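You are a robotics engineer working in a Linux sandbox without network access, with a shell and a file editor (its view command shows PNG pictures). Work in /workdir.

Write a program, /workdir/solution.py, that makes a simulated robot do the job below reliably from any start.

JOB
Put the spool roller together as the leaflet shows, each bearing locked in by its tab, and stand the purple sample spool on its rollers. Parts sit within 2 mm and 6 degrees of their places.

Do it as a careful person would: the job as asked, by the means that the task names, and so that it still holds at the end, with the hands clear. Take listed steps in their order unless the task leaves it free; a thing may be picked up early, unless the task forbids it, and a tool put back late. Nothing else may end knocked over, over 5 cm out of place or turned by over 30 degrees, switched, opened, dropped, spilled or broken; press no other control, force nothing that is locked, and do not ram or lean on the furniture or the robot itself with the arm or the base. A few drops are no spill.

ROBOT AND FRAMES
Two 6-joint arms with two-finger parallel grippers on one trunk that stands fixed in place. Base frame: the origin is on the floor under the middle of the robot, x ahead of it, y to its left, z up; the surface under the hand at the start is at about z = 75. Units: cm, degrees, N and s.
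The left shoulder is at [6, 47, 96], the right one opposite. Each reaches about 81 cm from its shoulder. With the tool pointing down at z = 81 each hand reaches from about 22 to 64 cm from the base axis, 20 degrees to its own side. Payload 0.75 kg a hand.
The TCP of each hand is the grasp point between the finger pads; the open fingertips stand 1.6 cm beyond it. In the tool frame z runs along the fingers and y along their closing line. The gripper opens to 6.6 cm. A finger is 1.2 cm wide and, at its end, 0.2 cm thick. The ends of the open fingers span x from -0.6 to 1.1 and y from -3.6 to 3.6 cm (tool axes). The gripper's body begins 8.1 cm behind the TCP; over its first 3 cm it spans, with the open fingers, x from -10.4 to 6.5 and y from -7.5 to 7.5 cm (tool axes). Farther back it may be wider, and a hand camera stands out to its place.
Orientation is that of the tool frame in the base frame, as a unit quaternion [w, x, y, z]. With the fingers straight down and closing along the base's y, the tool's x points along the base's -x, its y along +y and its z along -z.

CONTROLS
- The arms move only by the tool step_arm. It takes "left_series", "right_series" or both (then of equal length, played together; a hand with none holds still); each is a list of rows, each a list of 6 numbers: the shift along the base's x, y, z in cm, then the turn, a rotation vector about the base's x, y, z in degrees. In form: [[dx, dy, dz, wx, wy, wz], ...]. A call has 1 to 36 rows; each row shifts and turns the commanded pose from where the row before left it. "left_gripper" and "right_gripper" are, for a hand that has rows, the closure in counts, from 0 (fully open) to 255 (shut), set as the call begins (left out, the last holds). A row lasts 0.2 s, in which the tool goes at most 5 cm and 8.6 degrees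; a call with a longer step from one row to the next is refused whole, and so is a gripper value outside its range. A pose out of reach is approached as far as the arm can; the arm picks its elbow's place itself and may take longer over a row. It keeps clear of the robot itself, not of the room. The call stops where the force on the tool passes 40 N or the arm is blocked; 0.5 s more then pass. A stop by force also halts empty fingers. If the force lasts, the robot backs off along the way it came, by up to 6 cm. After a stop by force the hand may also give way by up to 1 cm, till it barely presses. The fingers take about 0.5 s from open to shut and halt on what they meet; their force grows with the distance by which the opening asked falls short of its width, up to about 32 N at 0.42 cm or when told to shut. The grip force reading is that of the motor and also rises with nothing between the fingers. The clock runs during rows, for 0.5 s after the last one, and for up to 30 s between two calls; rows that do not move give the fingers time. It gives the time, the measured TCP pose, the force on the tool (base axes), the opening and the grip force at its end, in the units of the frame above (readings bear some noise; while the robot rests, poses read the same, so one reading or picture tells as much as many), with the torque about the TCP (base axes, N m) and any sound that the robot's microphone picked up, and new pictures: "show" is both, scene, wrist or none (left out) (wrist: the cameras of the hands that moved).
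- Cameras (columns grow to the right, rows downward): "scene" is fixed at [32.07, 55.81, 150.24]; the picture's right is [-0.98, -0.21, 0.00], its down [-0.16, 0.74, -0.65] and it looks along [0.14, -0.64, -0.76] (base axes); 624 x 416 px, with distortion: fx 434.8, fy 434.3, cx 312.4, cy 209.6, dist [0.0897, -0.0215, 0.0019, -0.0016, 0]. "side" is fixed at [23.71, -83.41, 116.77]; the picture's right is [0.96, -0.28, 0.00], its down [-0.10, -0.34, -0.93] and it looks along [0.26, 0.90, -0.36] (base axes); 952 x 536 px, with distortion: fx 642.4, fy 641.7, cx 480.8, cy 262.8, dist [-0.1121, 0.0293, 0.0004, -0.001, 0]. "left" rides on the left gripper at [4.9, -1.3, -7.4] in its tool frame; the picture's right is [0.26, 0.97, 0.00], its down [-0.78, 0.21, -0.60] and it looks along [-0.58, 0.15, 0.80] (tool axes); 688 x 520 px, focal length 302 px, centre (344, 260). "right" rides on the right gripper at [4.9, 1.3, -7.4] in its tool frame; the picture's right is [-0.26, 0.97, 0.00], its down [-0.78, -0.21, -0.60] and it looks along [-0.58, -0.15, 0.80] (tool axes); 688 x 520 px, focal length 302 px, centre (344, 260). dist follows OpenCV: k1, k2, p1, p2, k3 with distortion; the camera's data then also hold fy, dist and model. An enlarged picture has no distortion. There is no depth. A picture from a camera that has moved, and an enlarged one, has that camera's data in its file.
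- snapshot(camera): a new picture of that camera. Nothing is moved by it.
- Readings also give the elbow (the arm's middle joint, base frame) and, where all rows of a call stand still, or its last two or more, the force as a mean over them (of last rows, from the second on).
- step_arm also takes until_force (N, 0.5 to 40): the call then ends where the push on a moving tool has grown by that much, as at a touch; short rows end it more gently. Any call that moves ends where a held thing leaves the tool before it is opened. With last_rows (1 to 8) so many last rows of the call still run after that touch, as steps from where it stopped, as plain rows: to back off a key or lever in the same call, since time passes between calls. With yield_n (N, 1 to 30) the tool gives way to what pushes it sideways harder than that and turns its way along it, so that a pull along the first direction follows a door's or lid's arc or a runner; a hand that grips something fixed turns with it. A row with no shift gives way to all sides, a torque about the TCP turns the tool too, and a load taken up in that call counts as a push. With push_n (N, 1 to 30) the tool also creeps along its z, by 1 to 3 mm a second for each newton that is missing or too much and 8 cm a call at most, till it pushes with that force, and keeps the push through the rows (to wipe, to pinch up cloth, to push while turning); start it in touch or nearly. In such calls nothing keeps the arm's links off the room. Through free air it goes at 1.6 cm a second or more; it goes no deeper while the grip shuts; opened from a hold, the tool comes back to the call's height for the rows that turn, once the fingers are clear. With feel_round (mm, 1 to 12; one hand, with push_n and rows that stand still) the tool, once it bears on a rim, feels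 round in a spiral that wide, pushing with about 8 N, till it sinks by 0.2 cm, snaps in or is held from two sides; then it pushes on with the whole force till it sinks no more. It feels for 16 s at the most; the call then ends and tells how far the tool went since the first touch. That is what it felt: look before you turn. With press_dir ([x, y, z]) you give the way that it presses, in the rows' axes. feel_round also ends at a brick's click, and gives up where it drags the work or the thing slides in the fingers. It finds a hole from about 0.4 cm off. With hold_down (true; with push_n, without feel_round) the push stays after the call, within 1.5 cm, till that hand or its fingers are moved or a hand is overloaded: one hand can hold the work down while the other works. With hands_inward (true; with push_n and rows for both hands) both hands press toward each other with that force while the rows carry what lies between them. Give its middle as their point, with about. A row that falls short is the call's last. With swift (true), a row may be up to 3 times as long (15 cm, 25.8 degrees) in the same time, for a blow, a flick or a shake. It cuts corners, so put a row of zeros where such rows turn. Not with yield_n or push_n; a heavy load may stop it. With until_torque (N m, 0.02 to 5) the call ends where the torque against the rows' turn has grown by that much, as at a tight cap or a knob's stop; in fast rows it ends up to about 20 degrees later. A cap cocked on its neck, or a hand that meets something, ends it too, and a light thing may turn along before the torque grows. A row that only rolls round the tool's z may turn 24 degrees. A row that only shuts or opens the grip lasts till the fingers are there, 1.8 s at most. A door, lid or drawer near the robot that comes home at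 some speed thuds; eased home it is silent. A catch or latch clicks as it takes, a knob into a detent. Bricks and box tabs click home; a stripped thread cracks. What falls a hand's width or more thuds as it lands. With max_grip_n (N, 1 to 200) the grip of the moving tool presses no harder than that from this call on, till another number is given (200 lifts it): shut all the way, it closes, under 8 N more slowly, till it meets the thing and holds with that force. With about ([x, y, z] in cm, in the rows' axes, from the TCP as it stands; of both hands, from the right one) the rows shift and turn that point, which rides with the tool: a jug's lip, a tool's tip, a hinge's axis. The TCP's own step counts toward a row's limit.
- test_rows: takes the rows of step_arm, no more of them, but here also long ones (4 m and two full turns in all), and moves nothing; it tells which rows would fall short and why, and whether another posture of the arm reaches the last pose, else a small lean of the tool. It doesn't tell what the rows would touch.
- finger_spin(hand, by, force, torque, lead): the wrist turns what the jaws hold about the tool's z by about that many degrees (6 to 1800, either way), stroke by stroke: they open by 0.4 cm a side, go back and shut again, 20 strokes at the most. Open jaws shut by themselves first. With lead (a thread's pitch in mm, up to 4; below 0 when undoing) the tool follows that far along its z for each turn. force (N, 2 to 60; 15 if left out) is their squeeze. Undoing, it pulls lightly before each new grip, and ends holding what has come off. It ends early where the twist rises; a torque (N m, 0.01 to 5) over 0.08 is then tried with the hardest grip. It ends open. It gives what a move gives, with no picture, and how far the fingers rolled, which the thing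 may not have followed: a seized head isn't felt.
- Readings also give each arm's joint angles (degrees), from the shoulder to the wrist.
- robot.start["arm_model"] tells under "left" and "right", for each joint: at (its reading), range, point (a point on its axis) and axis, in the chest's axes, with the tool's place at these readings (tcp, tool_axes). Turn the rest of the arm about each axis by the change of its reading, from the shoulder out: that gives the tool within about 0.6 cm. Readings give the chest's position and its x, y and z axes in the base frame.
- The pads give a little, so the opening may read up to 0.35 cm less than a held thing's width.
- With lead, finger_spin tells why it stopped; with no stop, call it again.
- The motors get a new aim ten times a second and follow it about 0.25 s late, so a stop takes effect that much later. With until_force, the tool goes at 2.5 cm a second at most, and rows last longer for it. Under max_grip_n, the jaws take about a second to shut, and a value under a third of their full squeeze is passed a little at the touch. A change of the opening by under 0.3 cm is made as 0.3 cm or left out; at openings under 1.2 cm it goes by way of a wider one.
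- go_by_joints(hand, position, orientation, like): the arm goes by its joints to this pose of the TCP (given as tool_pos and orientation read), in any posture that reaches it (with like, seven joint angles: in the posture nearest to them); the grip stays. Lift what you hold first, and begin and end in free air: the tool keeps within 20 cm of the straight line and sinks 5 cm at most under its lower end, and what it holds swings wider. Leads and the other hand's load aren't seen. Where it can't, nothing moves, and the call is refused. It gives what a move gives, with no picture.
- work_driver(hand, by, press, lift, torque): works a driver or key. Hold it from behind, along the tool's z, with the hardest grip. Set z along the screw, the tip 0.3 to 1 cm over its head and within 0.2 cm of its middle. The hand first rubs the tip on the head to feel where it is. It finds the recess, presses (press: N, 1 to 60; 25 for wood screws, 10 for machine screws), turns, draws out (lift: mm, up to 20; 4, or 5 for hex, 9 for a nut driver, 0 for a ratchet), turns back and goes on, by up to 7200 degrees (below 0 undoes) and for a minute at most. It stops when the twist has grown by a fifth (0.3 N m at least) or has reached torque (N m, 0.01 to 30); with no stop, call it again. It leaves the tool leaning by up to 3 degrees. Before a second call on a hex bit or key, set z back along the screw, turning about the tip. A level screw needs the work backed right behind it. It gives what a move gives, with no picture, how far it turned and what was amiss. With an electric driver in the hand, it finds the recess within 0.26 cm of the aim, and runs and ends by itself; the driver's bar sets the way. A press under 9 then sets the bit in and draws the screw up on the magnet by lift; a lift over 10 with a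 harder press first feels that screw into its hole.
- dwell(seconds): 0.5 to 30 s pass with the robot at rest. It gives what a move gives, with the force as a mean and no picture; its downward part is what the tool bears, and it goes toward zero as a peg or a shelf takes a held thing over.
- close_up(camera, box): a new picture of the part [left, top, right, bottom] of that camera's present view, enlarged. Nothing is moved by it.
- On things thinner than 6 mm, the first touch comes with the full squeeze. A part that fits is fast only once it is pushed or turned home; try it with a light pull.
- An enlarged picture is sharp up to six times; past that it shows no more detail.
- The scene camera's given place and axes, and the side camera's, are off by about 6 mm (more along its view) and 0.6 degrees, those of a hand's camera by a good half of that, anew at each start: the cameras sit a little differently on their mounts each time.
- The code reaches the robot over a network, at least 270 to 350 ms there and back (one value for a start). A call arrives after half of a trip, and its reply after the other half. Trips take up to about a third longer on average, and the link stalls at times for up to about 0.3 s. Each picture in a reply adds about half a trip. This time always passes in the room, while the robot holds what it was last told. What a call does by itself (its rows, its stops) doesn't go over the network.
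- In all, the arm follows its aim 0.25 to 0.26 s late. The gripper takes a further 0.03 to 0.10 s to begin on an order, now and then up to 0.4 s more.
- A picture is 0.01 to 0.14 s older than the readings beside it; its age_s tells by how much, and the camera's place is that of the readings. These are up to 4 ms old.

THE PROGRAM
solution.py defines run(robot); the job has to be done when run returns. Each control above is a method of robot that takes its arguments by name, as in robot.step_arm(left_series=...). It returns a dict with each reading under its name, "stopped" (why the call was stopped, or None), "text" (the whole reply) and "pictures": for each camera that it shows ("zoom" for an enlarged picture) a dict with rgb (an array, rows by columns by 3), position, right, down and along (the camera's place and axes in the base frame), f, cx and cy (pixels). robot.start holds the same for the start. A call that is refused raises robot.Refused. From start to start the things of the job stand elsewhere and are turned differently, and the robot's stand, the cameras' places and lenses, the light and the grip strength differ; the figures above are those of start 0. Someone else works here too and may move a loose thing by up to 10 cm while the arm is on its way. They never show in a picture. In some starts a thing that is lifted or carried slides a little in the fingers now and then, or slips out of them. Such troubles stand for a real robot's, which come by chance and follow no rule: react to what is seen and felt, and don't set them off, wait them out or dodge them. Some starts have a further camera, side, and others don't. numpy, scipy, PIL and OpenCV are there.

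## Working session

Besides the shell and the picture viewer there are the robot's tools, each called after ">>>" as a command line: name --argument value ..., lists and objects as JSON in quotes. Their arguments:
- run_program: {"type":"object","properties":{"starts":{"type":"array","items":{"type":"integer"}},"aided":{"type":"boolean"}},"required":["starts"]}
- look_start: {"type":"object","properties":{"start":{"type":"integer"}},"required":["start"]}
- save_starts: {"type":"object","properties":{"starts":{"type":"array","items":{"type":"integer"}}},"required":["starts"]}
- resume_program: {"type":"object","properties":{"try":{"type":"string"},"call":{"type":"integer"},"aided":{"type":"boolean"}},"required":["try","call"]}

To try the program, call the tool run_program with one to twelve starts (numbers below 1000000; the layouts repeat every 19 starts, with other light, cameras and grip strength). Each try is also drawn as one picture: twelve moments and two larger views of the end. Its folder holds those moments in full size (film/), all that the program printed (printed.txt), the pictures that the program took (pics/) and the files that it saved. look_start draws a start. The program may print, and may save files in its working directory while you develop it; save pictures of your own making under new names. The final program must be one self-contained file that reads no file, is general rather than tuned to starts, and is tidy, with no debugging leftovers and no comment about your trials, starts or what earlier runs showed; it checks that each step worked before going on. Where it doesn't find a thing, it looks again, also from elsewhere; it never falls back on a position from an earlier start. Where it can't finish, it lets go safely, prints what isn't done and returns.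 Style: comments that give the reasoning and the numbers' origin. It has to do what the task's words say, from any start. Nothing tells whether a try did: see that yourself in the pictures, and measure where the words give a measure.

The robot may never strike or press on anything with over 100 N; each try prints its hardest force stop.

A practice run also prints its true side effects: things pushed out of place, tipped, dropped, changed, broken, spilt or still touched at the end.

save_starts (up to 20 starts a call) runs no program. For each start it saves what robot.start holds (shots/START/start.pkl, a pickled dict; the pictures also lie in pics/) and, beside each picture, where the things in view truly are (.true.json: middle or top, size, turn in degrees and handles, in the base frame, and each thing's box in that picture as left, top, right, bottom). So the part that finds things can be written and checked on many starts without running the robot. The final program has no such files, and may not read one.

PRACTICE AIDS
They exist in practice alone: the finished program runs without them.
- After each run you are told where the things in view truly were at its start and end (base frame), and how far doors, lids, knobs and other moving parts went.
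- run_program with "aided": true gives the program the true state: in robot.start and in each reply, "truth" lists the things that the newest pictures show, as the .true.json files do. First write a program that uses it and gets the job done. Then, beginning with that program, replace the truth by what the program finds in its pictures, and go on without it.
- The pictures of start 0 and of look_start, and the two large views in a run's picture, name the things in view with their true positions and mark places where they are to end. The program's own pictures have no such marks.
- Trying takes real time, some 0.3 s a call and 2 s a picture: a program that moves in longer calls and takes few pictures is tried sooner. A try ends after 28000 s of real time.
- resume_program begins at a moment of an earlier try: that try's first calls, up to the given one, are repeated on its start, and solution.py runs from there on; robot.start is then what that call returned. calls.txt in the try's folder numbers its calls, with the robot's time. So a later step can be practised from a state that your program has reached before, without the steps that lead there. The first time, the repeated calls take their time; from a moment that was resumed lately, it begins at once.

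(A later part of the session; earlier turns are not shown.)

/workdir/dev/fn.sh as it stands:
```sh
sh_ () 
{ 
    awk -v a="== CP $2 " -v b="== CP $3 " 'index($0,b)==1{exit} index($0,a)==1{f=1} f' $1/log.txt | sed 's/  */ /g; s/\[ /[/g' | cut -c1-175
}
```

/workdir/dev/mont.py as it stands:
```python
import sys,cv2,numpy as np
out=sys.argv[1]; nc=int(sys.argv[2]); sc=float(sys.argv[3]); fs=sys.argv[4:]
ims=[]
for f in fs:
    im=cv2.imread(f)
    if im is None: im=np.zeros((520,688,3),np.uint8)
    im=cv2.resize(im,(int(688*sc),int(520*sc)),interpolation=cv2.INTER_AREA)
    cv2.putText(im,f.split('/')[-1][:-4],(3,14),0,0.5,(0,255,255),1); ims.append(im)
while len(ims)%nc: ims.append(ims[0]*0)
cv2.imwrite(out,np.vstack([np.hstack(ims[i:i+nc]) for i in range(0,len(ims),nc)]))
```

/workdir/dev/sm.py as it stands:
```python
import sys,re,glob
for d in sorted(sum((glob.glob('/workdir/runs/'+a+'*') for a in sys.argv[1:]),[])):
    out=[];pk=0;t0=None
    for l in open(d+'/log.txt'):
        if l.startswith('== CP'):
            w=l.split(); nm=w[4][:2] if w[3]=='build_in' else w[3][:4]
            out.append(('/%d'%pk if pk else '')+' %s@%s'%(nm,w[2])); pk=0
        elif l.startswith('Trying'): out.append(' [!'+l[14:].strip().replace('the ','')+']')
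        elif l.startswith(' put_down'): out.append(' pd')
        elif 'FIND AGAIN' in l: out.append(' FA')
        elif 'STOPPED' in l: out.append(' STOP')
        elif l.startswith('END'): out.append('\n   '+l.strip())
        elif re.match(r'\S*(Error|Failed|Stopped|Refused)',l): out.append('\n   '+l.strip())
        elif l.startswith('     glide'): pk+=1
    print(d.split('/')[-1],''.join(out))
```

>>> run_program --starts '[100,101,102,103,104,105,106,107,108,109,110,111]'

```text
start 100: the program ran to its end; ended at 1567 s after 753 calls; force stops 0; side effects: none; picture: runs/028_start100/film.png
truly, at the start (base frame, cm): roller base middle [41.5, -13.9, 75.7], turned -107.0 degrees; side frame middle [43.7, 0.8, 77.9], turned 89.0 degrees; roller middle [50.0, 9.0, 76.7], turned -91.0 degrees; small bearing middle [38.7, 6.2, 76.5], turned -91.0 degrees; locking tab middle [38.4, 11.0, 77.2], turned -91.0 degrees; small bearing middle [43.7, 6.1, 76.5], turned -91.0 degrees; locking tab middle [43.9, 10.9, 77.2], turned -91.0 degrees; side frame middle [41.0, -29.1, 77.9], turned -87.0 degrees; roller middle [47.6, -37.2, 76.7], turned -87.0 degrees; small bearing middle [36.2, -34.7, 76.5], turned -87.0 degrees; locking tab middle [36.0, -39.5, 77.2], turned -87.0 degrees; small bearing middle [41.2, -34.4, 76.5], turned -87.0 degrees; locking tab middle [41.5, -39.2, 77.2], turned -87.0 degrees; filament guide middle [44.1, 21.1, 77.7], turned -91.0 degrees; sample spool middle [42.1, -50.2, 82.0], turned -87.0 degrees; roller tray middle [43.9, 13.1, 75.6], turned -91.0 degrees
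truly, at the end (base frame, cm): roller base middle [38.0, -11.8, 75.7], turned -88.0 degrees; side frame middle [38.1, -16.1, 77.9], turned -88.0 degrees; roller middle [35.0, -11.8, 78.8], turned -88.0 degrees; small bearing middle [41.0, -7.9, 78.8], turned -88.0 degrees; locking tab middle [40.9, -7.3, 80.0], turned -89.0 degrees; small bearing middle [34.9, -8.0, 78.8], turned -88.0 degrees; locking tab middle [34.9, -7.5, 80.0], turned -88.0 degrees; side frame middle [37.9, -7.5, 77.9], turned 92.0 degrees; roller middle [41.1, -11.7, 78.8], turned 91.0 degrees; small bearing middle [35.1, -15.7, 78.8], turned 91.0 degrees; locking tab middle [41.1, -16.1, 80.0], turned -88.0 degrees; small bearing middle [41.1, -15.6, 78.8], turned 92.0 degrees; locking tab middle [35.2, -16.2, 80.0], turned 92.0 degrees; filament guide middle [32.4, -12.0, 77.7], turned -89.0 degrees; sample spool middle [38.0, -11.6, 85.5], turned 92.0 degrees; spool tray middle [41.5, -41.5, 75.6], turned -87.0 degrees

start 101: the program ran to its end; ended at 1585 s after 759 calls; force stops 0; side effects: none; picture: runs/028_start101/film.png
truly, at the start (base frame, cm): roller base middle [52.9, -3.5, 75.7], turned 178.0 degrees; side frame middle [46.8, 10.2, 77.9], turned 89.0 degrees; roller middle [53.1, 18.5, 76.7], turned -91.0 degrees; small bearing middle [41.9, 15.7, 76.5], turned -91.0 degrees; locking tab middle [41.5, 20.5, 77.2], turned -91.0 degrees; small bearing middle [46.9, 15.6, 76.5], turned -91.0 degrees; locking tab middle [47.0, 20.4, 77.2], turned -91.0 degrees; side frame middle [46.8, -19.2, 77.9], turned -90.0 degrees; roller middle [53.0, -27.5, 76.7], turned -90.0 degrees; small bearing middle [40.9, -22.7, 76.5], turned 144.0 degrees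; locking tab middle [41.3, -29.3, 77.2], turned -90.0 degrees; small bearing middle [46.8, -24.5, 76.5], turned -90.0 degrees; locking tab middle [44.3, -32.5, 75.9], turned -76.0 degrees; filament guide middle [47.1, 30.6, 77.7], turned -91.0 degrees; sample spool middle [46.9, -40.3, 82.0], turned -90.0 degrees; spool tray middle [46.8, -31.5, 75.6], turned -90.0 degrees
truly, at the end (base frame, cm): roller base middle [43.3, -3.0, 75.7], turned -90.0 degrees; side frame middle [43.3, 1.3, 77.9], turned 90.0 degrees; roller middle [46.3, -3.0, 78.8], turned -90.0 degrees; small bearing middle [46.3, 0.8, 78.8], turned -90.0 degrees; locking tab middle [46.3, 1.3, 80.0], turned -90.0 degrees; small bearing middle [40.3, 0.8, 78.8], turned -90.0 degrees; locking tab middle [40.3, 1.3, 80.0], turned -90.0 degrees; side frame middle [43.3, -7.3, 77.9], turned -90.0 degrees; roller middle [40.3, -3.1, 78.8], turned 90.0 degrees; small bearing middle [46.3, -6.9, 78.8], turned -90.0 degrees; locking tab middle [46.3, -7.4, 80.0], turned -90.0 degrees; small bearing middle [40.3, -6.9, 78.8], turned 90.0 degrees; locking tab middle [40.3, -7.4, 80.0], turned 90.0 degrees; filament guide middle [37.7, -3.0, 77.7], turned -90.0 degrees; sample spool middle [43.3, -2.9, 85.5], turned -90.0 degrees; spool tray middle [46.8, -31.5, 75.6], turned -90.0 degrees

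start 102: the program ran to its end; ended at 1821 s after 855 calls; force stops 0; side effects: none; picture: runs/028_start102/film.png
truly, at the start (base frame, cm): roller base middle [50.1, -4.6, 75.7], turned 72.0 degrees; side frame middle [51.7, 10.5, 77.9], turned 95.0 degrees; roller middle [57.1, 19.3, 76.7], turned -85.0 degrees; small bearing middle [46.2, 15.4, 76.5], turned -85.0 degrees; locking tab middle [45.3, 20.1, 77.2], turned -85.0 degrees; small bearing middle [51.2, 15.8, 76.5], turned -85.0 degrees; locking tab middle [50.8, 20.6, 77.2], turned -85.0 degrees; side frame middle [51.8, -19.2, 77.9], turned -90.0 degrees; roller middle [58.0, -27.5, 76.7], turned -90.0 degrees; small bearing middle [46.8, -26.6, 76.5], turned 52.0 degrees; locking tab middle [46.3, -29.3, 77.2], turned -90.0 degrees; small bearing middle [53.6, -24.6, 76.5], turned 1.0 degrees; locking tab middle [53.7, -30.4, 76.3], turned 121.0 degrees; filament guide middle [49.9, 30.8, 77.7], turned -85.0 degrees; sample spool middle [51.9, -40.3, 82.0], turned -90.0 degrees; spool tray middle [51.8, -31.5, 75.6], turned -90.0 degrees
truly, at the end (base frame, cm): roller base middle [48.3, -2.7, 75.7], turned -90.0 degrees; side frame middle [48.3, 1.6, 77.9], turned 90.0 degrees; roller middle [51.4, -2.6, 78.8], turned -90.0 degrees; small bearing middle [51.3, 1.1, 78.8], turned -90.0 degrees; locking tab middle [51.3, 1.7, 80.0], turned -90.0 degrees; small bearing middle [45.3, 1.1, 78.8], turned -90.0 degrees; locking tab middle [45.3, 1.7, 80.0], turned -90.0 degrees; side frame middle [48.3, -7.0, 77.9], turned -90.0 degrees; roller middle [45.3, -2.7, 78.8], turned 90.0 degrees; small bearing middle [45.3, -6.6, 78.8], turned -90.0 degrees; locking tab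 middle [45.4, -7.1, 80.0], turned -90.0 degrees; small bearing middle [51.4, -6.5, 78.8], turned 90.0 degrees; locking tab middle [51.4, -7.0, 80.0], turned 90.0 degrees; filament guide middle [42.7, -2.7, 77.7], turned -90.0 degrees; sample spool middle [48.4, -2.6, 85.5], turned -90.0 degrees; spool tray middle [52.2, -31.5, 75.6], turned -91.0 degrees

start 103: the program ran to its end; ended at 1585 s after 727 calls; force stops 0; side effects: none; picture: runs/028_start103/film.png
truly, at the start (base frame, cm): roller base middle [43.4, -0.5, 75.7], turned -92.0 degrees; side frame middle [34.6, 12.4, 77.9], turned 91.0 degrees; roller middle [40.7, 20.9, 76.7], turned -89.0 degrees; small bearing middle [29.5, 17.7, 76.5], turned -89.0 degrees; locking tab middle [28.9, 22.5, 77.2], turned -89.0 degrees; small bearing middle [34.5, 17.8, 76.5], turned -89.0 degrees; locking tab middle [34.4, 22.6, 77.2], turned -89.0 degrees; side frame middle [36.8, -14.2, 77.9], turned -90.0 degrees; roller middle [43.0, -22.5, 76.7], turned -90.0 degrees; small bearing middle [31.8, -19.5, 76.5], turned -90.0 degrees; locking tab middle [31.3, -24.3, 77.2], turned -90.0 degrees; small bearing middle [39.3, -20.9, 76.5], turned 76.0 degrees; locking tab middle [33.9, -29.0, 75.9], turned 160.0 degrees; filament guide middle [34.2, 32.8, 77.7], turned -89.0 degrees; sample spool middle [36.9, -35.3, 82.0], turned -90.0 degrees; spool tray middle [36.8, -26.5, 75.6], turned -90.0 degrees
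truly, at the end (base frame, cm): roller base middle [34.7, 0.0, 75.7], turned -89.0 degrees; side frame middle [34.6, 4.3, 77.9], turned 91.0 degrees; roller middle [31.6, 0.0, 78.8], turned -89.0 degrees; small bearing middle [31.6, 3.9, 78.8], turned 91.0 degrees; locking tab middle [31.6, 4.4, 80.0], turned -89.0 degrees; small bearing middle [37.6, 4.0, 78.8], turned 91.0 degrees; locking tab middle [37.6, 4.5, 80.0], turned -89.0 degrees; side frame middle [34.8, -4.3, 77.9], turned -89.0 degrees; roller middle [37.7, 0.2, 78.8], turned 91.0 degrees; small bearing middle [31.8, -3.8, 78.8], turned 91.0 degrees; locking tab middle [31.8, -4.4, 80.0], turned -89.0 degrees; small bearing middle [37.8, -3.7, 78.8], turned -89.0 degrees; locking tab middle [37.8, -4.3, 80.0], turned 91.0 degrees; filament guide middle [29.1, -0.1, 77.7], turned -89.0 degrees; sample spool middle [34.7, -0.1, 85.5], turned 91.0 degrees; spool tray middle [36.5, -26.5, 75.6], turned -89.0 degrees
truly, parts that move: insert press knob slides from 0 (shut) to 75 (open) mm: -0 at the start, -0 to -0 on the way, -0 at the end

start 104: the program ran to its end; ended at 1782 s after 862 calls; force stops 0; side effects: none; picture: runs/028_start104/film.png
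truly, at the start (base frame, cm): roller base middle [35.3, -0.3, 75.7], turned -85.0 degrees; side frame middle [32.7, 12.9, 77.9], turned 88.0 degrees; roller middle [39.1, 21.0, 76.7], turned -92.0 degrees; small bearing middle [27.8, 18.4, 76.5], turned -92.0 degrees; locking tab middle [27.5, 23.2, 77.2], turned -92.0 degrees; small bearing middle [32.8, 18.2, 76.5], turned -92.0 degrees; locking tab middle [33.0, 23.0, 77.2], turned -92.0 degrees; side frame middle [32.0, -15.2, 77.9], turned -91.0 degrees; roller middle [38.1, -23.6, 76.7], turned -91.0 degrees; small bearing middle [26.9, -20.4, 76.5], turned -91.0 degrees; locking tab middle [26.3, -25.2, 77.2], turned -91.0 degrees; small bearing middle [31.9, -20.5, 76.5], turned -91.0 degrees; locking tab middle [31.8, -25.3, 77.2], turned -91.0 degrees; filament guide middle [33.3, 33.2, 77.7], turned -92.0 degrees; sample spool middle [31.7, -36.3, 82.0], turned -91.0 degrees; spool tray middle [31.8, -27.5, 75.6], turned -91.0 degrees
truly, at the end (base frame, cm): roller base middle [35.0, 0.3, 75.7], turned -84.0 degrees; side frame middle [34.6, 4.6, 77.9], turned 95.0 degrees; roller middle [38.1, 0.6, 78.8], turned -85.0 degrees; small bearing middle [37.7, 4.4, 78.8], turned 95.0 degrees; locking tab middle [31.6, 4.4, 80.0], turned -85.0 degrees; small bearing middle [31.7, 3.9, 78.8], turned -85.0 degrees; locking tab middle [37.6, 4.9, 80.0], turned -85.0 degrees; side frame middle [35.5, -3.9, 77.9], turned -85.0 degrees; roller middle [32.0, 0.1, 78.8], turned 95.0 degrees; small bearing middle [32.4, -3.7, 78.8], turned 95.0 degrees; locking tab middle [38.4, -3.8, 80.0], turned -85.0 degrees; small bearing middle [38.4, -3.2, 78.8], turned 95.0 degrees; locking tab middle [32.5, -4.3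, 80.0], turned 95.0 degrees; filament guide middle [29.4, -0.2, 77.7], turned 96.0 degrees; sample spool middle [35.0, 0.4, 85.5], turned 95.0 degrees; spool tray middle [31.9, -27.4, 75.6], turned -91.0 degrees
truly, parts that move: insert press knob slides from 0 (shut) to 75 (open) mm: -0 at the start, -0 to -0 on the way, -0 at the end

start 105: the program ran to its end; ended at 1444 s after 690 calls; force stops 0; side effects: none; picture: runs/028_start105/film.png
truly, at the start (base frame, cm): roller base middle [52.9, -7.8, 75.7], turned 165.0 degrees; side frame middle [48.6, 7.3, 77.9], turned 90.0 degrees; roller middle [54.7, 15.7, 76.7], turned -90.0 degrees; small bearing middle [43.5, 12.6, 76.5], turned -90.0 degrees; locking tab middle [43.0, 17.4, 77.2], turned -90.0 degrees; small bearing middle [48.5, 12.6, 76.5], turned -90.0 degrees; locking tab middle [48.5, 17.4, 77.2], turned -90.0 degrees; side frame middle [46.8, -24.2, 77.9], turned -90.0 degrees; roller middle [53.0, -32.5, 76.7], turned -90.0 degrees; small bearing middle [41.8, -29.5, 76.5], turned -90.0 degrees; locking tab middle [41.3, -34.3, 77.2], turned -90.0 degrees; small bearing middle [46.8, -29.5, 76.5], turned -90.0 degrees; locking tab middle [46.8, -34.3, 77.2], turned -90.0 degrees; filament guide middle [48.5, 27.6, 77.7], turned -90.0 degrees; sample spool middle [46.7, -46.3, 82.0], turned -86.0 degrees; spool tray middle [46.8, -36.5, 75.6], turned -90.0 degrees
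truly, at the end (base frame, cm): roller base middle [43.1, -6.5, 75.7], turned -90.0 degrees; side frame middle [43.1, -2.2, 77.9], turned 90.0 degrees; roller middle [46.2, -6.5, 78.8], turned -90.0 degrees; small bearing middle [46.2, -2.6, 78.8], turned -90.0 degrees; locking tab middle [46.2, -2.1, 80.0], turned -90.0 degrees; small bearing middle [40.1, -2.7, 78.8], turned -90.0 degrees; locking tab middle [40.1, -2.1, 80.0], turned -90.0 degrees; side frame middle [43.2, -10.8, 77.9], turned -90.0 degrees; roller middle [40.1, -6.5, 78.8], turned 90.0 degrees; small bearing middle [46.2, -10.3, 78.8], turned -90.0 degrees; locking tab middle [46.2, -10.8, 80.0], turned -90.0 degrees; small bearing middle [40.1, -10.4, 78.8], turned -90.0 degrees; locking tab middle [40.2, -10.9, 80.0], turned 90.0 degrees; filament guide middle [37.5, -6.5, 77.7], turned -90.0 degrees; sample spool middle [43.2, -6.6, 85.5], turned 90.0 degrees; spool tray middle [46.7, -36.5, 75.6], turned -90.0 degrees

start 106: the program ran to its end; ended at 1408 s after 673 calls; force stops 0; side effects: none; picture: runs/028_start106/film.png
truly, at the start (base frame, cm): roller base middle [55.5, 5.1, 75.7], turned -163.0 degrees; side frame middle [45.4, 19.0, 77.9], turned 90.0 degrees; roller middle [51.7, 27.3, 76.7], turned -90.0 degrees; small bearing middle [40.4, 24.4, 76.5], turned -90.0 degrees; locking tab middle [40.0, 29.2, 77.2], turned -90.0 degrees; small bearing middle [45.4, 24.4, 76.5], turned -90.0 degrees; locking tab middle [45.5, 29.2, 77.2], turned -90.0 degrees; side frame middle [46.8, -9.2, 77.9], turned -90.0 degrees; roller middle [53.0, -17.5, 76.7], turned -90.0 degrees; small bearing middle [41.8, -14.5, 76.5], turned -90.0 degrees; locking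 tab middle [44.4, -23.6, 75.9], turned 140.0 degrees; small bearing middle [46.8, -14.5, 76.5], turned -90.0 degrees; locking tab middle [46.8, -19.3, 77.2], turned -90.0 degrees; filament guide middle [45.6, 39.4, 77.7], turned -90.0 degrees; sample spool middle [46.9, -30.3, 82.0], turned -90.0 degrees; spool tray middle [46.8, -21.5, 75.6], turned -90.0 degrees
truly, at the end (base frame, cm): roller base middle [42.1, 2.9, 75.7], turned -90.0 degrees; side frame middle [42.1, 7.2, 77.9], turned 90.0 degrees; roller middle [39.0, 2.9, 78.8], turned -91.0 degrees; small bearing middle [45.2, 6.8, 78.8], turned -90.0 degrees; locking tab middle [39.2, 7.3, 80.0], turned -90.0 degrees; small bearing middle [39.1, 6.8, 78.8], turned -91.0 degrees; locking tab middle [45.1, 7.3, 80.0], turned -90.0 degrees; side frame middle [42.0, -1.4, 77.9], turned -91.0 degrees; roller middle [45.1, 2.9, 78.8], turned -91.0 degrees; small bearing middle [39.0, -0.9, 78.8], turned 89.0 degrees; locking tab middle [45.0, -1.5, 80.0], turned 89.0 degrees; small bearing middle [45.0, -0.9, 78.8], turned 89.0 degrees; locking tab middle [39.1, -1.4, 80.0], turned 89.0 degrees; filament guide middle [36.5, 2.9, 77.7], turned -91.0 degrees; sample spool middle [42.1, 3.0, 85.5], turned -91.0 degrees; roller tray middle [45.7, 31.3, 75.6], turned -90.0 degrees

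start 107: the program ran to its end; ended at 1615 s after 756 calls; force stops 0; side effects: none; picture: runs/028_start107/film.png
truly, at the start (base frame, cm): roller base middle [35.7, -11.0, 75.7], turned -100.0 degrees; side frame middle [30.8, 4.5, 77.9], turned 91.0 degrees; roller middle [36.8, 13.0, 76.7], turned -89.0 degrees; small bearing middle [25.7, 9.8, 76.5], turned -89.0 degrees; locking tab middle [25.1, 14.6, 77.2], turned -89.0 degrees; small bearing middle [30.7, 9.9, 76.5], turned -89.0 degrees; locking tab middle [30.6, 14.7, 77.2], turned -89.0 degrees; side frame middle [33.1, -25.0, 77.9], turned -93.0 degrees; roller middle [38.9, -33.6, 76.7], turned -93.0 degrees; small bearing middle [27.8, -30.1, 76.5], turned -93.0 degrees; locking tab middle [27.0, -39.7, 75.9], turned 107.0 degrees; small bearing middle [33.0, -37.1, 76.5], turned -137.0 degrees; locking tab middle [35.0, -40.9, 75.9], turned 115.0 degrees; filament guide middle [30.4, 24.9, 77.7], turned -89.0 degrees; sample spool middle [32.2, -46.2, 82.0], turned -93.0 degrees; roller tray middle [30.5, 16.9, 75.6], turned -89.0 degrees
truly, at the end (base frame, cm): roller base middle [32.9, -8.4, 75.7], turned -91.0 degrees; side frame middle [32.8, -12.7, 77.9], turned -91.0 degrees; roller middle [36.0, -8.5, 78.8], turned -91.0 degrees; small bearing middle [35.8, -12.3, 78.8], turned -91.0 degrees; locking tab middle [36.1, -4.1, 80.0], turned 89.0 degrees; small bearing middle [30.0, -4.5, 78.8], turned 89.0 degrees; locking tab middle [30.1, -4.0, 80.0], turned -91.0 degrees; side frame middle [33.0, -4.1, 77.9], turned 89.0 degrees; roller middle [29.9, -8.3, 78.8], turned 88.0 degrees; small bearing middle [29.8, -12.2, 78.8], turned 89.0 degrees; locking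 tab middle [35.8, -12.8, 80.0], turned 89.0 degrees; small bearing middle [36.0, -4.7, 78.8], turned 89.0 degrees; locking tab middle [29.8, -12.7, 80.0], turned 89.0 degrees; filament guide middle [27.3, -8.3, 77.7], turned -91.0 degrees; sample spool middle [32.9, -8.3, 85.5], turned -92.0 degrees; spool tray middle [32.4, -37.4, 75.6], turned -92.0 degrees
truly, parts that move: insert press knob slides from 0 (shut) to 75 (open) mm: -0 at the start, -0 to -0 on the way, -0 at the end; brass insert slides from 0 (shut) to 3 (open) mm: 0 at the start, 0 to 0 on the way, 0 at the end

start 108: the program ran to its end; ended at 1641 s after 797 calls; force stops 0; side effects: none; picture: runs/028_start108/film.png
truly, at the start (base frame, cm): roller base middle [51.1, 0.0, 75.7], turned -95.0 degrees; side frame middle [47.4, 14.3, 77.9], turned 89.0 degrees; roller middle [53.8, 22.5, 76.7], turned -91.0 degrees; small bearing middle [42.5, 19.7, 76.5], turned -91.0 degrees; locking tab middle [42.1, 24.5, 77.2], turned -91.0 degrees; small bearing middle [47.5, 19.6, 76.5], turned -91.0 degrees; locking tab middle [47.6, 24.4, 77.2], turned -91.0 degrees; side frame middle [47.5, -14.4, 77.9], turned -91.0 degrees; roller middle [51.6, -27.9, 76.7], turned 134.0 degrees; small bearing middle [42.4, -19.7, 76.5], turned -91.0 degrees; locking tab middle [41.9, -24.5, 77.2], turned -91.0 degrees; small bearing middle [48.6, -17.6, 76.5], turned -81.0 degrees; locking tab middle [44.6, -30.2, 75.9], turned -178.0 degrees; filament guide middle [47.8, 34.6, 77.7], turned -91.0 degrees; sample spool middle [47.1, -38.9, 82.0], turned 88.0 degrees; spool tray middle [47.3, -26.7, 75.6], turned -91.0 degrees
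truly, at the end (base frame, cm): roller base middle [43.9, -0.2, 75.7], turned -91.0 degrees; side frame middle [44.0, 4.1, 77.9], turned 89.0 degrees; roller middle [46.9, -0.3, 78.8], turned -91.0 degrees; small bearing middle [41.0, 3.7, 78.8], turned -91.0 degrees; locking tab middle [47.0, 4.1, 80.0], turned -91.0 degrees; small bearing middle [47.0, 3.5, 78.8], turned -91.0 degrees; locking tab middle [41.0, 4.3, 80.0], turned -91.0 degrees; side frame middle [43.8, -4.5, 77.9], turned -91.0 degrees; roller middle [40.8, -0.1, 78.8], turned -91.0 degrees; small bearing middle [40.8, -4.0, 78.8], turned -91.0 degrees; locking tab middle [40.8, -4.5, 80.0], turned -91.0 degrees; small bearing middle [46.8, -4.1, 78.8], turned -91.0 degrees; locking tab middle [46.8, -4.6, 80.0], turned 89.0 degrees; filament guide middle [38.3, -0.1, 77.7], turned -91.0 degrees; sample spool middle [43.9, -0.2, 85.5], turned -91.0 degrees; spool tray middle [47.3, -26.7, 75.6], turned -91.0 degrees

start 109: the program ran to its end; ended at 1260 s after 617 calls; force stops 0; side effects: none; picture: runs/028_start109/film.png
truly, at the start (base frame, cm): roller base middle [47.7, -10.5, 75.7], turned -87.0 degrees; side frame middle [46.3, 6.7, 77.9], turned 85.0 degrees; roller middle [53.2, 14.4, 76.7], turned -95.0 degrees; small bearing middle [41.8, 12.5, 76.5], turned -95.0 degrees; locking tab middle [41.7, 17.3, 77.2], turned -95.0 degrees; small bearing middle [46.7, 12.0, 76.5], turned -95.0 degrees; locking tab middle [47.2, 16.8, 77.2], turned -95.0 degrees; side frame middle [47.0, -23.4, 77.9], turned -89.0 degrees; roller middle [53.0, -34.2, 76.7], turned 84.0 degrees; small bearing middle [42.1, -28.8, 76.5], turned -89.0 degrees; locking tab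 middle [41.7, -33.6, 77.2], turned -89.0 degrees; small bearing middle [47.1, -28.7, 76.5], turned -89.0 degrees; locking tab middle [47.8, -39.5, 75.9], turned -109.0 degrees; filament guide middle [48.2, 27.0, 77.7], turned -95.0 degrees; sample spool middle [47.5, -44.5, 82.0], turned -89.0 degrees; spool tray middle [47.2, -35.7, 75.6], turned -89.0 degrees
truly, at the end (base frame, cm): roller base middle [42.9, -6.5, 75.7], turned -90.0 degrees; side frame middle [42.8, -2.2, 77.9], turned 90.0 degrees; roller middle [39.9, -6.5, 78.8], turned -89.0 degrees; small bearing middle [39.8, -2.7, 78.8], turned -90.0 degrees; locking tab middle [39.8, -2.2, 80.0], turned -90.0 degrees; small bearing middle [45.8, -2.7, 78.8], turned -89.0 degrees; locking tab middle [45.8, -2.1, 80.0], turned -90.0 degrees; side frame middle [42.9, -10.8, 77.9], turned -90.0 degrees; roller middle [45.9, -6.5, 78.8], turned -89.0 degrees; small bearing middle [45.9, -10.4, 78.8], turned 89.0 degrees; locking tab middle [39.9, -10.9, 80.0], turned -90.0 degrees; small bearing middle [39.9, -10.4, 78.8], turned 90.0 degrees; locking tab middle [47.8, -39.7, 75.9], turned -109.0 degrees; filament guide middle [48.1, 27.0, 77.7], turned -95.0 degrees; sample spool middle [47.5, -44.5, 82.0], turned -89.0 degrees; spool tray middle [47.2, -35.7, 75.6], turned -89.0 degrees

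start 110: the program ran to its end; ended at 1768 s after 850 calls; force stops 0; side effects: none; picture: runs/028_start110/film.png
truly, at the start (base frame, cm): roller base middle [42.5, -10.0, 75.7], turned -90.0 degrees; side frame middle [35.5, 3.7, 77.9], turned 84.0 degrees; roller middle [42.6, 11.3, 76.7], turned -96.0 degrees; small bearing middle [31.1, 9.6, 76.5], turned -96.0 degrees; locking tab middle [31.2, 14.4, 77.2], turned -96.0 degrees; small bearing middle [36.1, 9.0, 76.5], turned -96.0 degrees; locking tab middle [36.7, 13.8, 77.2], turned -96.0 degrees; side frame middle [36.1, -23.7, 77.9], turned -87.0 degrees; roller middle [42.7, -31.8, 76.7], turned -87.0 degrees; small bearing middle [31.4, -29.4, 76.5], turned -87.0 degrees; locking tab middle [31.2, -34.2, 77.2], turned -87.0 degrees; small bearing middle [39.0, -30.0, 76.5], turned 118.0 degrees; locking tab middle [39.1, -36.4, 75.9], turned 150.0 degrees; filament guide middle [37.8, 23.9, 77.7], turned -96.0 degrees; sample spool middle [37.3, -44.9, 82.0], turned -87.0 degrees; roller tray middle [36.9, 16.0, 75.6], turned -96.0 degrees
truly, at the end (base frame, cm): roller base middle [33.9, -8.7, 75.7], turned -89.0 degrees; side frame middle [33.8, -4.4, 77.9], turned 91.0 degrees; roller middle [30.9, -8.8, 78.8], turned -89.0 degrees; small bearing middle [37.0, -12.5, 78.8], turned -89.0 degrees; locking tab middle [36.8, -4.3, 80.0], turned -89.0 degrees; small bearing middle [30.8, -4.9, 78.8], turned -89.0 degrees; locking tab middle [30.9, -4.4, 80.0], turned -89.0 degrees; side frame middle [34.0, -13.0, 77.9], turned -89.0 degrees; roller middle [36.9, -8.6, 78.8], turned 91.0 degrees; small bearing middle [36.9, -4.8, 78.8], turned 91.0 degrees; locking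 tab middle [37.0, -13.0, 80.0], turned -89.0 degrees; locking tab middle [31.0, -13.1, 80.0], turned 91.0 degrees; filament guide middle [28.3, -8.8, 77.7], turned -89.0 degrees; sample spool middle [33.9, -8.9, 85.5], turned 91.0 degrees; spool tray middle [36.7, -36.1, 75.6], turned -87.0 degrees; roller tray middle [36.7, 15.8, 75.6], turned -97.0 degrees
truly, parts that move: brass insert slides from 0 (shut) to 3 (open) mm: 0 at the start, 0 to 0 on the way, 0 at the end

start 111: the program ran to its end; ended at 1529 s after 725 calls; force stops 0; side effects: none; picture: runs/028_start111/film.png
truly, at the start (base frame, cm): roller base middle [55.9, -4.4, 75.7], turned -86.0 degrees; side frame middle [48.3, 9.0, 77.9], turned 95.0 degrees; roller middle [53.8, 17.9, 76.7], turned -85.0 degrees; small bearing middle [42.9, 13.9, 76.5], turned -85.0 degrees; locking tab middle [42.0, 18.6, 77.2], turned -85.0 degrees; small bearing middle [47.9, 14.3, 76.5], turned -85.0 degrees; locking tab middle [47.5, 19.1, 77.2], turned -85.0 degrees; side frame middle [47.3, -19.0, 77.9], turned -89.0 degrees; roller middle [53.7, -27.3, 76.7], turned -89.0 degrees; small bearing middle [42.4, -24.5, 76.5], turned -89.0 degrees; locking tab middle [42.0, -29.3, 77.2], turned -89.0 degrees; small bearing middle [47.4, -24.4, 76.5], turned -89.0 degrees; locking tab middle [45.1, -33.9, 75.9], turned 97.0 degrees; filament guide middle [46.6, 29.3, 77.7], turned -85.0 degrees; sample spool middle [47.8, -40.2, 82.0], turned -89.0 degrees; roller tray middle [47.3, 21.3, 75.6], turned -85.0 degrees
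truly, at the end (base frame, cm): roller base middle [43.2, -2.6, 75.7], turned -89.0 degrees; side frame middle [43.1, 1.7, 77.9], turned 91.0 degrees; roller middle [46.2, -2.5, 78.8], turned -89.0 degrees; small bearing middle [46.2, 1.3, 78.8], turned -89.0 degrees; locking tab middle [46.2, 1.8, 80.0], turned -89.0 degrees; small bearing middle [40.1, 1.2, 78.8], turned -89.0 degrees; locking tab middle [40.2, 1.7, 80.0], turned -89.0 degrees; side frame middle [43.3, -6.9, 77.9], turned -89.0 degrees; roller middle [40.2, -2.6, 78.8], turned 91.0 degrees; small bearing middle [40.3, -6.6, 78.8], turned 91.0 degrees; locking tab middle [40.3, -7.1, 80.0], turned -89.0 degrees; small bearing middle [46.3, -6.4, 78.8], turned 91.0 degrees; locking tab middle [46.3, -6.9, 80.0], turned 91.0 degrees; filament guide middle [37.6, -2.7, 77.7], turned -88.0 degrees; sample spool middle [43.2, -2.5, 85.5], turned 91.0 degrees; spool tray middle [47.4, -31.4, 75.6], turned -89.0 degrees
```

```bash
cd /workdir/dev; cp -r src src_bak6; python3 sm.py 028 | cut -c1-900
```

```text
028_start100  get_@0 plac@90 pd fr@114/3 fr@141/5 ro@173/6 ro@204 [!roller does not go down]/6 ro@235/5 be@258/1 be@284/1 push@313 be@358/1 be@384/1 push@414 push@480 ta@519/5 ta@560/5 ta@600/5 ta@644/5 gu@690/3 sp@720/3 None@751 None@751
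   END t 1567 cpu 126 calls 753 pics 186 built 15
028_start101  get_@0 plac@90 pd pd fr@146/3 fr@175/3 ro@206/6 ro@238/6 be@272/1 be@296/2 push@328 be@370/1 be@402/2 push@437 ta@496/5 ta@540/5 ta@583/5 ta@623 pd/5 gu@690/5 sp@724/5 None@758 None@758
   END t 1585 cpu 117 calls 759 pics 182 built 15
028_start102  get_@0 plac@123 pd [!fingers do not get round base] plac@166 pd fr@196 [!frame is no longer there] fr@204/5 fr@233/7 ro@275/7 ro@316 [!left arm is held back] ro@335/6 be@356/1 be@387/1 push@418 be@461/1 be@490/1 push@523 ta@575/5 ta@618/5 ta@656/5 ta@699 [!right arm is held back] ta@703 pd/5 gu@770/3 sp@802 STOP [!stopped in row 9 (right hand): held thing left tool; commanded pose is now measured one] FA sp@823/3 None@854 None@854
   END t 1821 cpu 143 calls 855 pics 222 built 15
028_start103  get_@0 plac@89 pd fr@114 [!fingers shut to wrong width for frame] fr@129/3 fr@157/3 ro@187/6 ro@220/6 be@250/1 be@276/2 push@305 be@342/1 be@374/2 push@404 push@460 ta@494/5 ta@536/5 ta@573/5 ta@611/5 gu@657/3 sp@694/3 None@725 None@725
   END t 1584 cpu 133 calls 727 pics 191 built 15
028_start104  get_@0 plac@87 fr@87/35 fr@188/3 ro@216/6 ro@249/6 be@281 FA [!bearing does not sit right]/1 be@324/1 be@352/1 push@382 be@427 [!left arm is held back] be@432/2 be@471 pd [!bearing does not show between fingers] be@514/1 push@531 ta@585/5 ta@623 [!tab does not go in]/3 ta@660/5 ta@689 [!tab is not between its rails]/4 ta@728/5 ta@756/5 gu@796 [!left arm is held back] gu@815/4 sp@832/3 None@860 None@860
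   END t 1782 cpu 156 calls 862 pics 204 built 15
028_start105  get_@0 plac@92 pd fr@118/4 fr@147/3 ro@175/6 ro@205/6 be@241/3 be@276/1 push@308 be@348/1 be@376/1 push@407 ta@460/5 ta@501/5 ta@540/5 ta@581/5 gu@625/5 sp@659/3 None@688 None@688
   END t 1444 cpu 116 calls 690 pics 176 built 15
028_start106  get_@0 plac@89 pd fr@112/3 fr@139/3 ro@166/6 ro@196/5 be@231/2 be@265/1 push@290 be@333/1 be@362/2 push@395 ta@450/5 ta@489/5 ta@530/5 ta@566/5 gu@603/5 sp@642/3 None@671 None@671
   END t 1408 cpu 119 calls 673 pics 175 built 15
028_start107  get_@0 plac@103 pd fr@126/3 fr@152/7 ro@187/6 ro@217/6 be@247/1 be@276/1 push@305 be@341/2 be@373 pd FA/3 push@496 ta@544/5 ta@579/5 ta@617/5 ta@652/5 gu@693/4 sp@726/3 None@755 None@755
   END t 1615 cpu 177 calls 756 pics 234 built 15
028_start108  get_@0 plac@93 pd fr@118/6 fr@150/11 ro@204/6 ro@237/6 be@267/2 be@302/1 push@330 be@371/1 be@401/2 push@434 push@496 ta@530/5 ta@571/5 ta@607/5 ta@647 pd/5 gu@715 FA/9 sp@767/3 None@795 None@795
   END t 1641 cpu 136 calls 797 pics 203 built 15
028_start109  get_@0 plac@99 pd fr@121/3 fr@147/3 ro@173/6 ro@204/6 be@236/2 be@267/1 push@293 be@339/1 be@367/1 push@397 ta@453/5 ta@489/5 ta@531/5 ta@569 [!fingers do not get round tab] ta@583 FA [!no grasp suits tab] ta@591 FA [!no grasp suits tab] ta@596 FA [!no grasp suits tab] ta@601 FA [!no grasp suits tab] ta@606 FA [!no grasp suits tab] ta@611 FA [!no grasp suits tab] ta@616
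   END t 1260 cpu 124 calls 617 pics 185 built 12
028_start110  get_@0 plac@91 pd fr@116/7 fr@152/3 ro@181/6 ro@209/6 be@242/2 be@277/1 push@306 FA [!bearing does not sit right] be@330/1 push@358 be@401/2 be@433 pd/1 push@486 ta@551/5 ta@590/5 ta@630/5 ta@667 pd [!tab does not go in]/3 ta@729 [!tab does not go in]/3 ta@755/5 gu@785/3 sp@815/4 None@848 None@848
   END t 1768 cpu 167 calls 850 pics 216 built 15
028_start111  get_@0 plac@94 pd fr@118/3 fr@145/3 ro@173/6 ro@202/5 be@237/1 be@267/2 push@299 be@349/2 be@386/2 push@425 ta@480/5 ta@522/5 ta@568/5 ta@609/5 gu@653/3 sp@686/5 None@723 None@723
   END t 1528 cpu 120 calls 725 pics 175 built 15
```

```bash
cd /workdir/runs; . ../dev/fn.sh; sh_ 028_start109 569 596; ls 028_start109 | grep '^p1[1-3]' | tr '\n' ' '
```

```text
== CP 569 build_in tab t 1150 cpu 112 pics 162
 look tab True [47.71 -39.74 75.86] [0.02 -0.06 0.01 0.02 0.04 -0.06] sp 0.00 sh 0.98 vw 1.00 col 1.00 p120_look_tab
 take 573 right tab cost 12.8 w 2.20 gap 2.70 lean 41 [47.71 -39.74 75.86]
 last look 1.00 p121_lastlook
Trying again: the fingers do not get round the tab
 recover 582 [(2.7, array([0.14, -0.08, -0.59, 0.94, 0.3 , -0.19]))]
== CP 583 build_in tab t 1180 cpu 114 pics 165
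 look tab True [47.74 -39.97 75.86] [0.03 -0.23 0. 0.06 -0.04 0.13] sp 0.00 sh 0.97 vw 1.00 col 1.00 p122_look_tab
 FIND AGAIN tab [47.74 -39.97 75.86]
 scan right [47.74 -39.97 76. ] t 1190 cpu 116 ['tab']
 recognise right tab YES [47.71 -39.98 75.82] sp 0.00 sh 0.96 vw 0.88 col 0.98 p123_rec_tab_y
 scan right [47.74 -39.97 76. ] t 1194 cpu 117 []
Trying again: no grasp suits the tab
 recover 591 [(6.59, array([4.49, -1.09, -19.2 , 4.75, -1.31, -41.53]))]
== CP 591 build_in tab t 1194 cpu 117 pics 170
 FIND AGAIN tab [47.72 -39.97 75.84]
 scan right [47.72 -39.97 76. ] t 1201 cpu 117 ['tab']
 recognise right tab YES [47.69 -39.97 75.86] sp 0.00 sh 0.99 vw 1.00 col 1.00 p124_rec_tab_y
 scan right [47.72 -39.97 76. ] t 1206 cpu 119 []
Trying again: no grasp suits the tab
 recover 596 [(6.59, array([4.7 , -1.04, -19.29, 4.96, -1.05, -41.2 ]))]
p110_hold.jpg p111_asm.jpg p112_asm.jpg p113_sits.jpg p114_look_tab.jpg p115_lastlook.jpg p116_hold.jpg p117_asm.jpg p118_asm.jpg p119_sits.jpg p120_look_tab.jpg p121_lastlook.jpg p122_look_tab.jpg p123_rec_tab_y.jpg p124_rec_tab_y.jpg p125_rec_tab_y.jpg p126_rec_tab_y.jpg p127_rec_tab_y.jpg p128_rec_tab_y.jpg 
```

View /workdir/runs/028_start110/film.png

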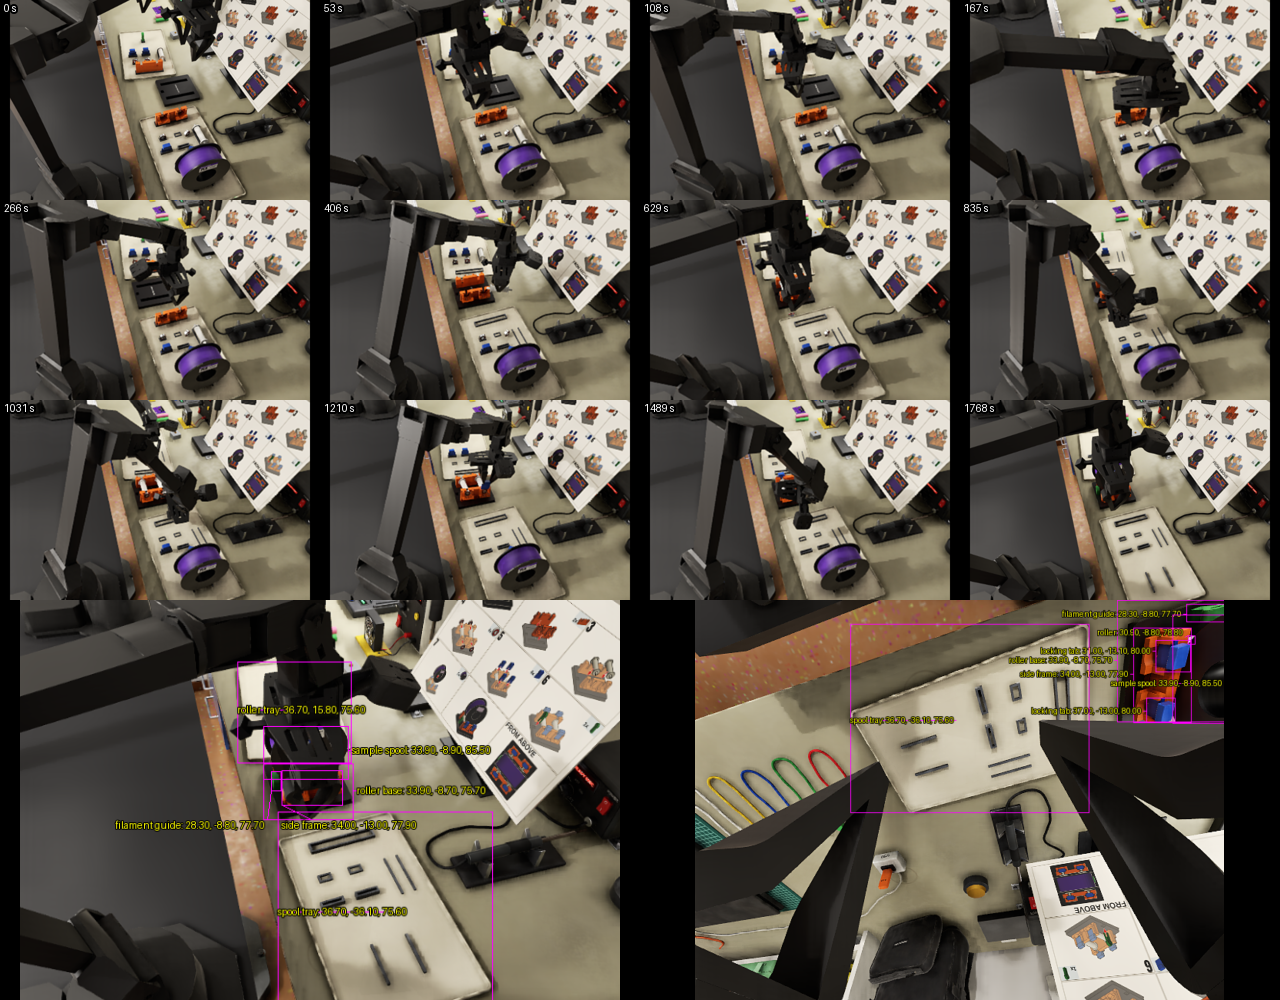

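```bash
cd /workdir/runs; awk '/== CP.*build_in tab/{exit} /^ *sits.*bearing/{for(i=1;i<=NF;i++) if($i=="out") o[++n]=$3 $5 $(i+1)} END{for(i=n-3;i<=n;i++) printf "%s ",o[i]; print ""}' 028_start110/log.txt; python3 ../dev/mont.py /tmp/m.png 3 0.7 028_start109/p12[0-3]*.jpg 028_start109/film/*1[01]*; ls 028_start109/film; sed -n '/^def finger_sections/,$p' ../dev/src/20_shapes.py
```

```text
leftTrue0.24 rightTrue0.20 leftTrue0.16 rightTrue0.18 
00_0s.png
01_45s.png
02_85s.png
03_148s.png
04_211s.png
05_301s.png
06_424s.png
07_587s.png
08_765s.png
09_942s.png
10_1103s.png
11_1260s.png
def finger_sections(side, gap=0.0):
    return [np.array([(x1, y0, z), (x0, y0, z), (x0, y1, z), (x1, y1, z)]) * [1, side, 1] + [0, side * gap / 2, 0]
            for z, x0, x1, y0, y1 in FINGER]


def finger_shape(side):
    s = Shape(0.2)
    sections = finger_sections(side)
    s.loft(*sections[:2])
    s.spacing = 1.0
    s.loft(np.vstack(sections[1:3]), sections[3], edges=False)
    for i, k in itertools.product(range(4), (2, 3)):
        s.line(sections[k][i], sections[k][i - 1], drawn=True)
        s.line(sections[k][i], sections[k - 1][i], drawn=True)
    return s.done()


def fingertips_shape(gap):
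    """The ends of both fingers, whose straight edges show where the camera sits."""
    s = Shape(0.15)
    for side in (-1, 1):
        tip, middle = finger_sections(side, gap)[:2]
        s.loft(tip, middle, edges=False)
        for i in range(4):
            s.line(tip[i - 1], tip[i], drawn=True)
            s.line(tip[i], tip[i] + 0.7 * (middle[i] - tip[i]), drawn=True)
    return s.done()


def palm_shape():
    """The gripper's body, its camera and the wrist."""
    s = Shape(0.8)
    s.box(-2.4, 2.4, -7.6, 7.6, -10.4, -7.7)
    s.box(2.4, 6.6, -2.5, 2.5, -9.9, -7.1)
    s.box(-10.8, 3, -2.7, 2.7, -14.4, -9.9)
    s.box(-4, 4, -4, 4, -24, -14.4)
    return s.done()


def block(*bounds):
    s = Shape(2.0)
    s.box(*bounds)
    return s.done()


def tray_shape():
    s = holder_shape(9.5, 16.0, 0.5, 0.9)
    s.box(-10, 10, -16.5, 16.5, -0.4, 0, edges=False)
    return s


FINGERS = {side: finger_shape(side) for side in (-1, 1)}
PALM = palm_shape()
FOREARM_BODY = block(-3, 3, -3, 3, 0, 30)
STAND = block(0, 12.5, -60, 60, 76, 92)
CLUTTER = block(20, 24, -60, 60, TABLE, 100)
```

View /tmp/m.png

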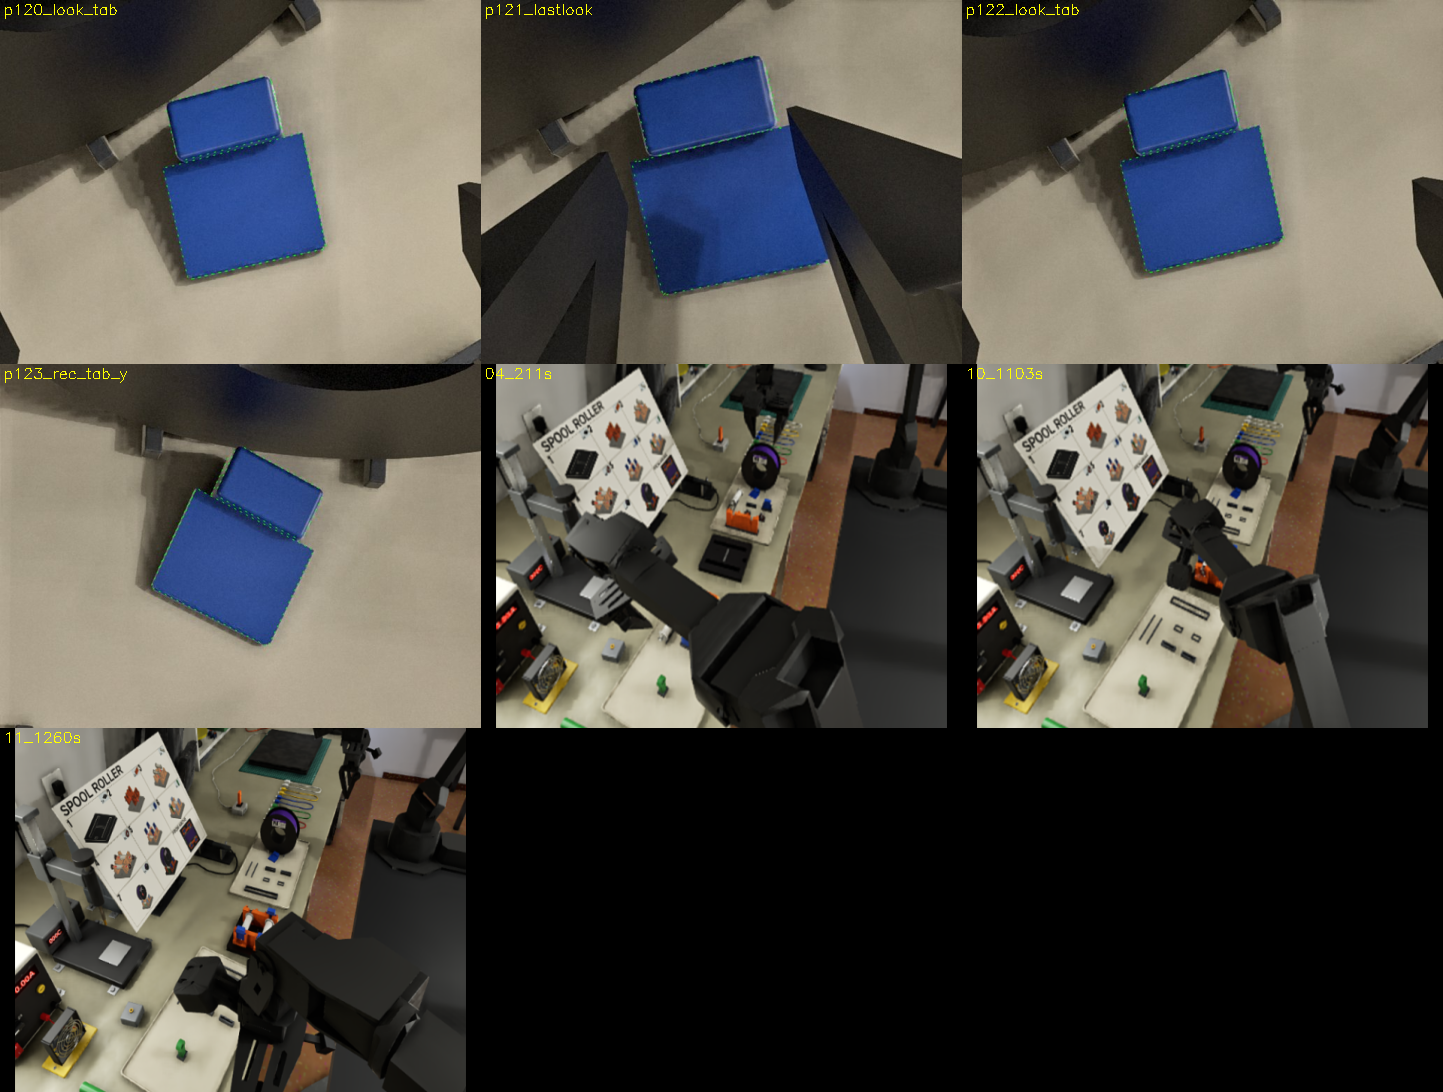

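```bash
cd /workdir/runs; . ../dev/fn.sh; echo 102a; sh_ 028_start102 316 335; echo 102b; sh_ 028_start102 699 703; echo 104a; sh_ 028_start104 427 432; echo 104b; sh_ 028_start104 796 815; for x in "102 332 336" "102 699 704" "104 427 433" "104 810 816"; do set -- $x; sed -n "$2,$3p" 028_start$1/calls.txt | tr '\n' ';'; echo; done; ls 028_start102 | grep -v '^p\|^cp'; head -c 600 028_start102/printed.txt
```

```text
102a
== CP 316 build_in roller t 707 cpu 79 pics 113
 look roller True [56.93 19.28 76.7 ] [0.07 -0.02 0. -0.07 -0.01 0.01] sp 0.05 sh 0.92 vw 1.00 col 0.99 p066_look_roller
 take 320 left roller cost 4.1 w 1.80 gap 2.70 lean 12 [56.93 19.28 76.7 ]
 last look 0.98 p067_lastlook
 took gap 1.67 miss [-0. -0.11 -0.02 -0.27 0. -0. ]
 hold 330 True [-0.08 -0. 0. 0.07 -0.35 0.37] raw [-0.11 0.01 0.05 0.1 -0.36 0.37] lean 27 sp 0.31 sh 0.87 vw 0.82 col 0.70 p068_hold
 assembly 332 left True [0.04 -0.19 0.03 -0.43 0.02 -0.18] z 75.00 whole 0.86 sp 0.05 sh 0.94 vw 0.57 col 0.99 p069_asm
Trying again: the left arm is held back
 recover 334 [(1.67, array([-21.99, -9.01, -1.52, -21.89, -0.3 , 9.79]))]
102b
== CP 699 build_in tab t 1481 cpu 127 pics 191
Trying again: the right arm is held back
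 recover 703 [(6.59, array([-2.46, 16.9 , -28.5 , -24.39, -22.74, 92.96]))]
104a
== CP 427 build_in bearing t 880 cpu 95 pics 124
Trying again: the left arm is held back
 recover 431 [(6.6, array([-25.26, 0.42, -16.25, -21.12, 19.37, -89.95]))]
104b
== CP 796 build_in guide t 1640 cpu 149 pics 190
 look guide True [33.71 33.07 77.7 ] [0.02 -0.07 0. -0.02 0.03 -0.43] sp 0.01 sh 0.81 vw 0.85 col 0.98 p144_look_guide
 take 799 left guide cost 1.4 w 1.00 gap 1.90 lean 0 [33.71 33.07 77.7 ]
 last look 0.97 p145_lastlook
 took gap 0.97 miss [0. 0.04 -0. 0.14 0. 0. ]
Trying again: the left arm is held back
 recover 814 [(0.97, array([34.07, 1.82, -2.27, -1.95, 2.8 , 173.16]))]
332 745.8 s close_up;333 748.6 s step_arm;334 749.7 s go_by_joints;335 752.2 s step_arm;336 754.1 s step_arm;
699 1483.0 s close_up;700 1490.2 s step_arm;701 1498.2 s step_arm;702 1499.7 s step_arm;703 1500.8 s go_by_joints;704 1503.8 s step_arm;
427 883.6 s close_up;428 890.8 s step_arm;429 894.7 s step_arm;430 895.7 s step_arm;431 898.7 s step_arm;432 906.1 s step_arm;433 906.5 s close_up;
810 1667.2 s step_arm;811 1675.4 s step_arm;812 1678.5 s step_arm;813 1679.6 s go_by_joints;814 1682.0 s step_arm;815 1683.9 s step_arm;816 1684.2 s close_up;
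calls.txt
film
film.png
log.txt
solution.py
```

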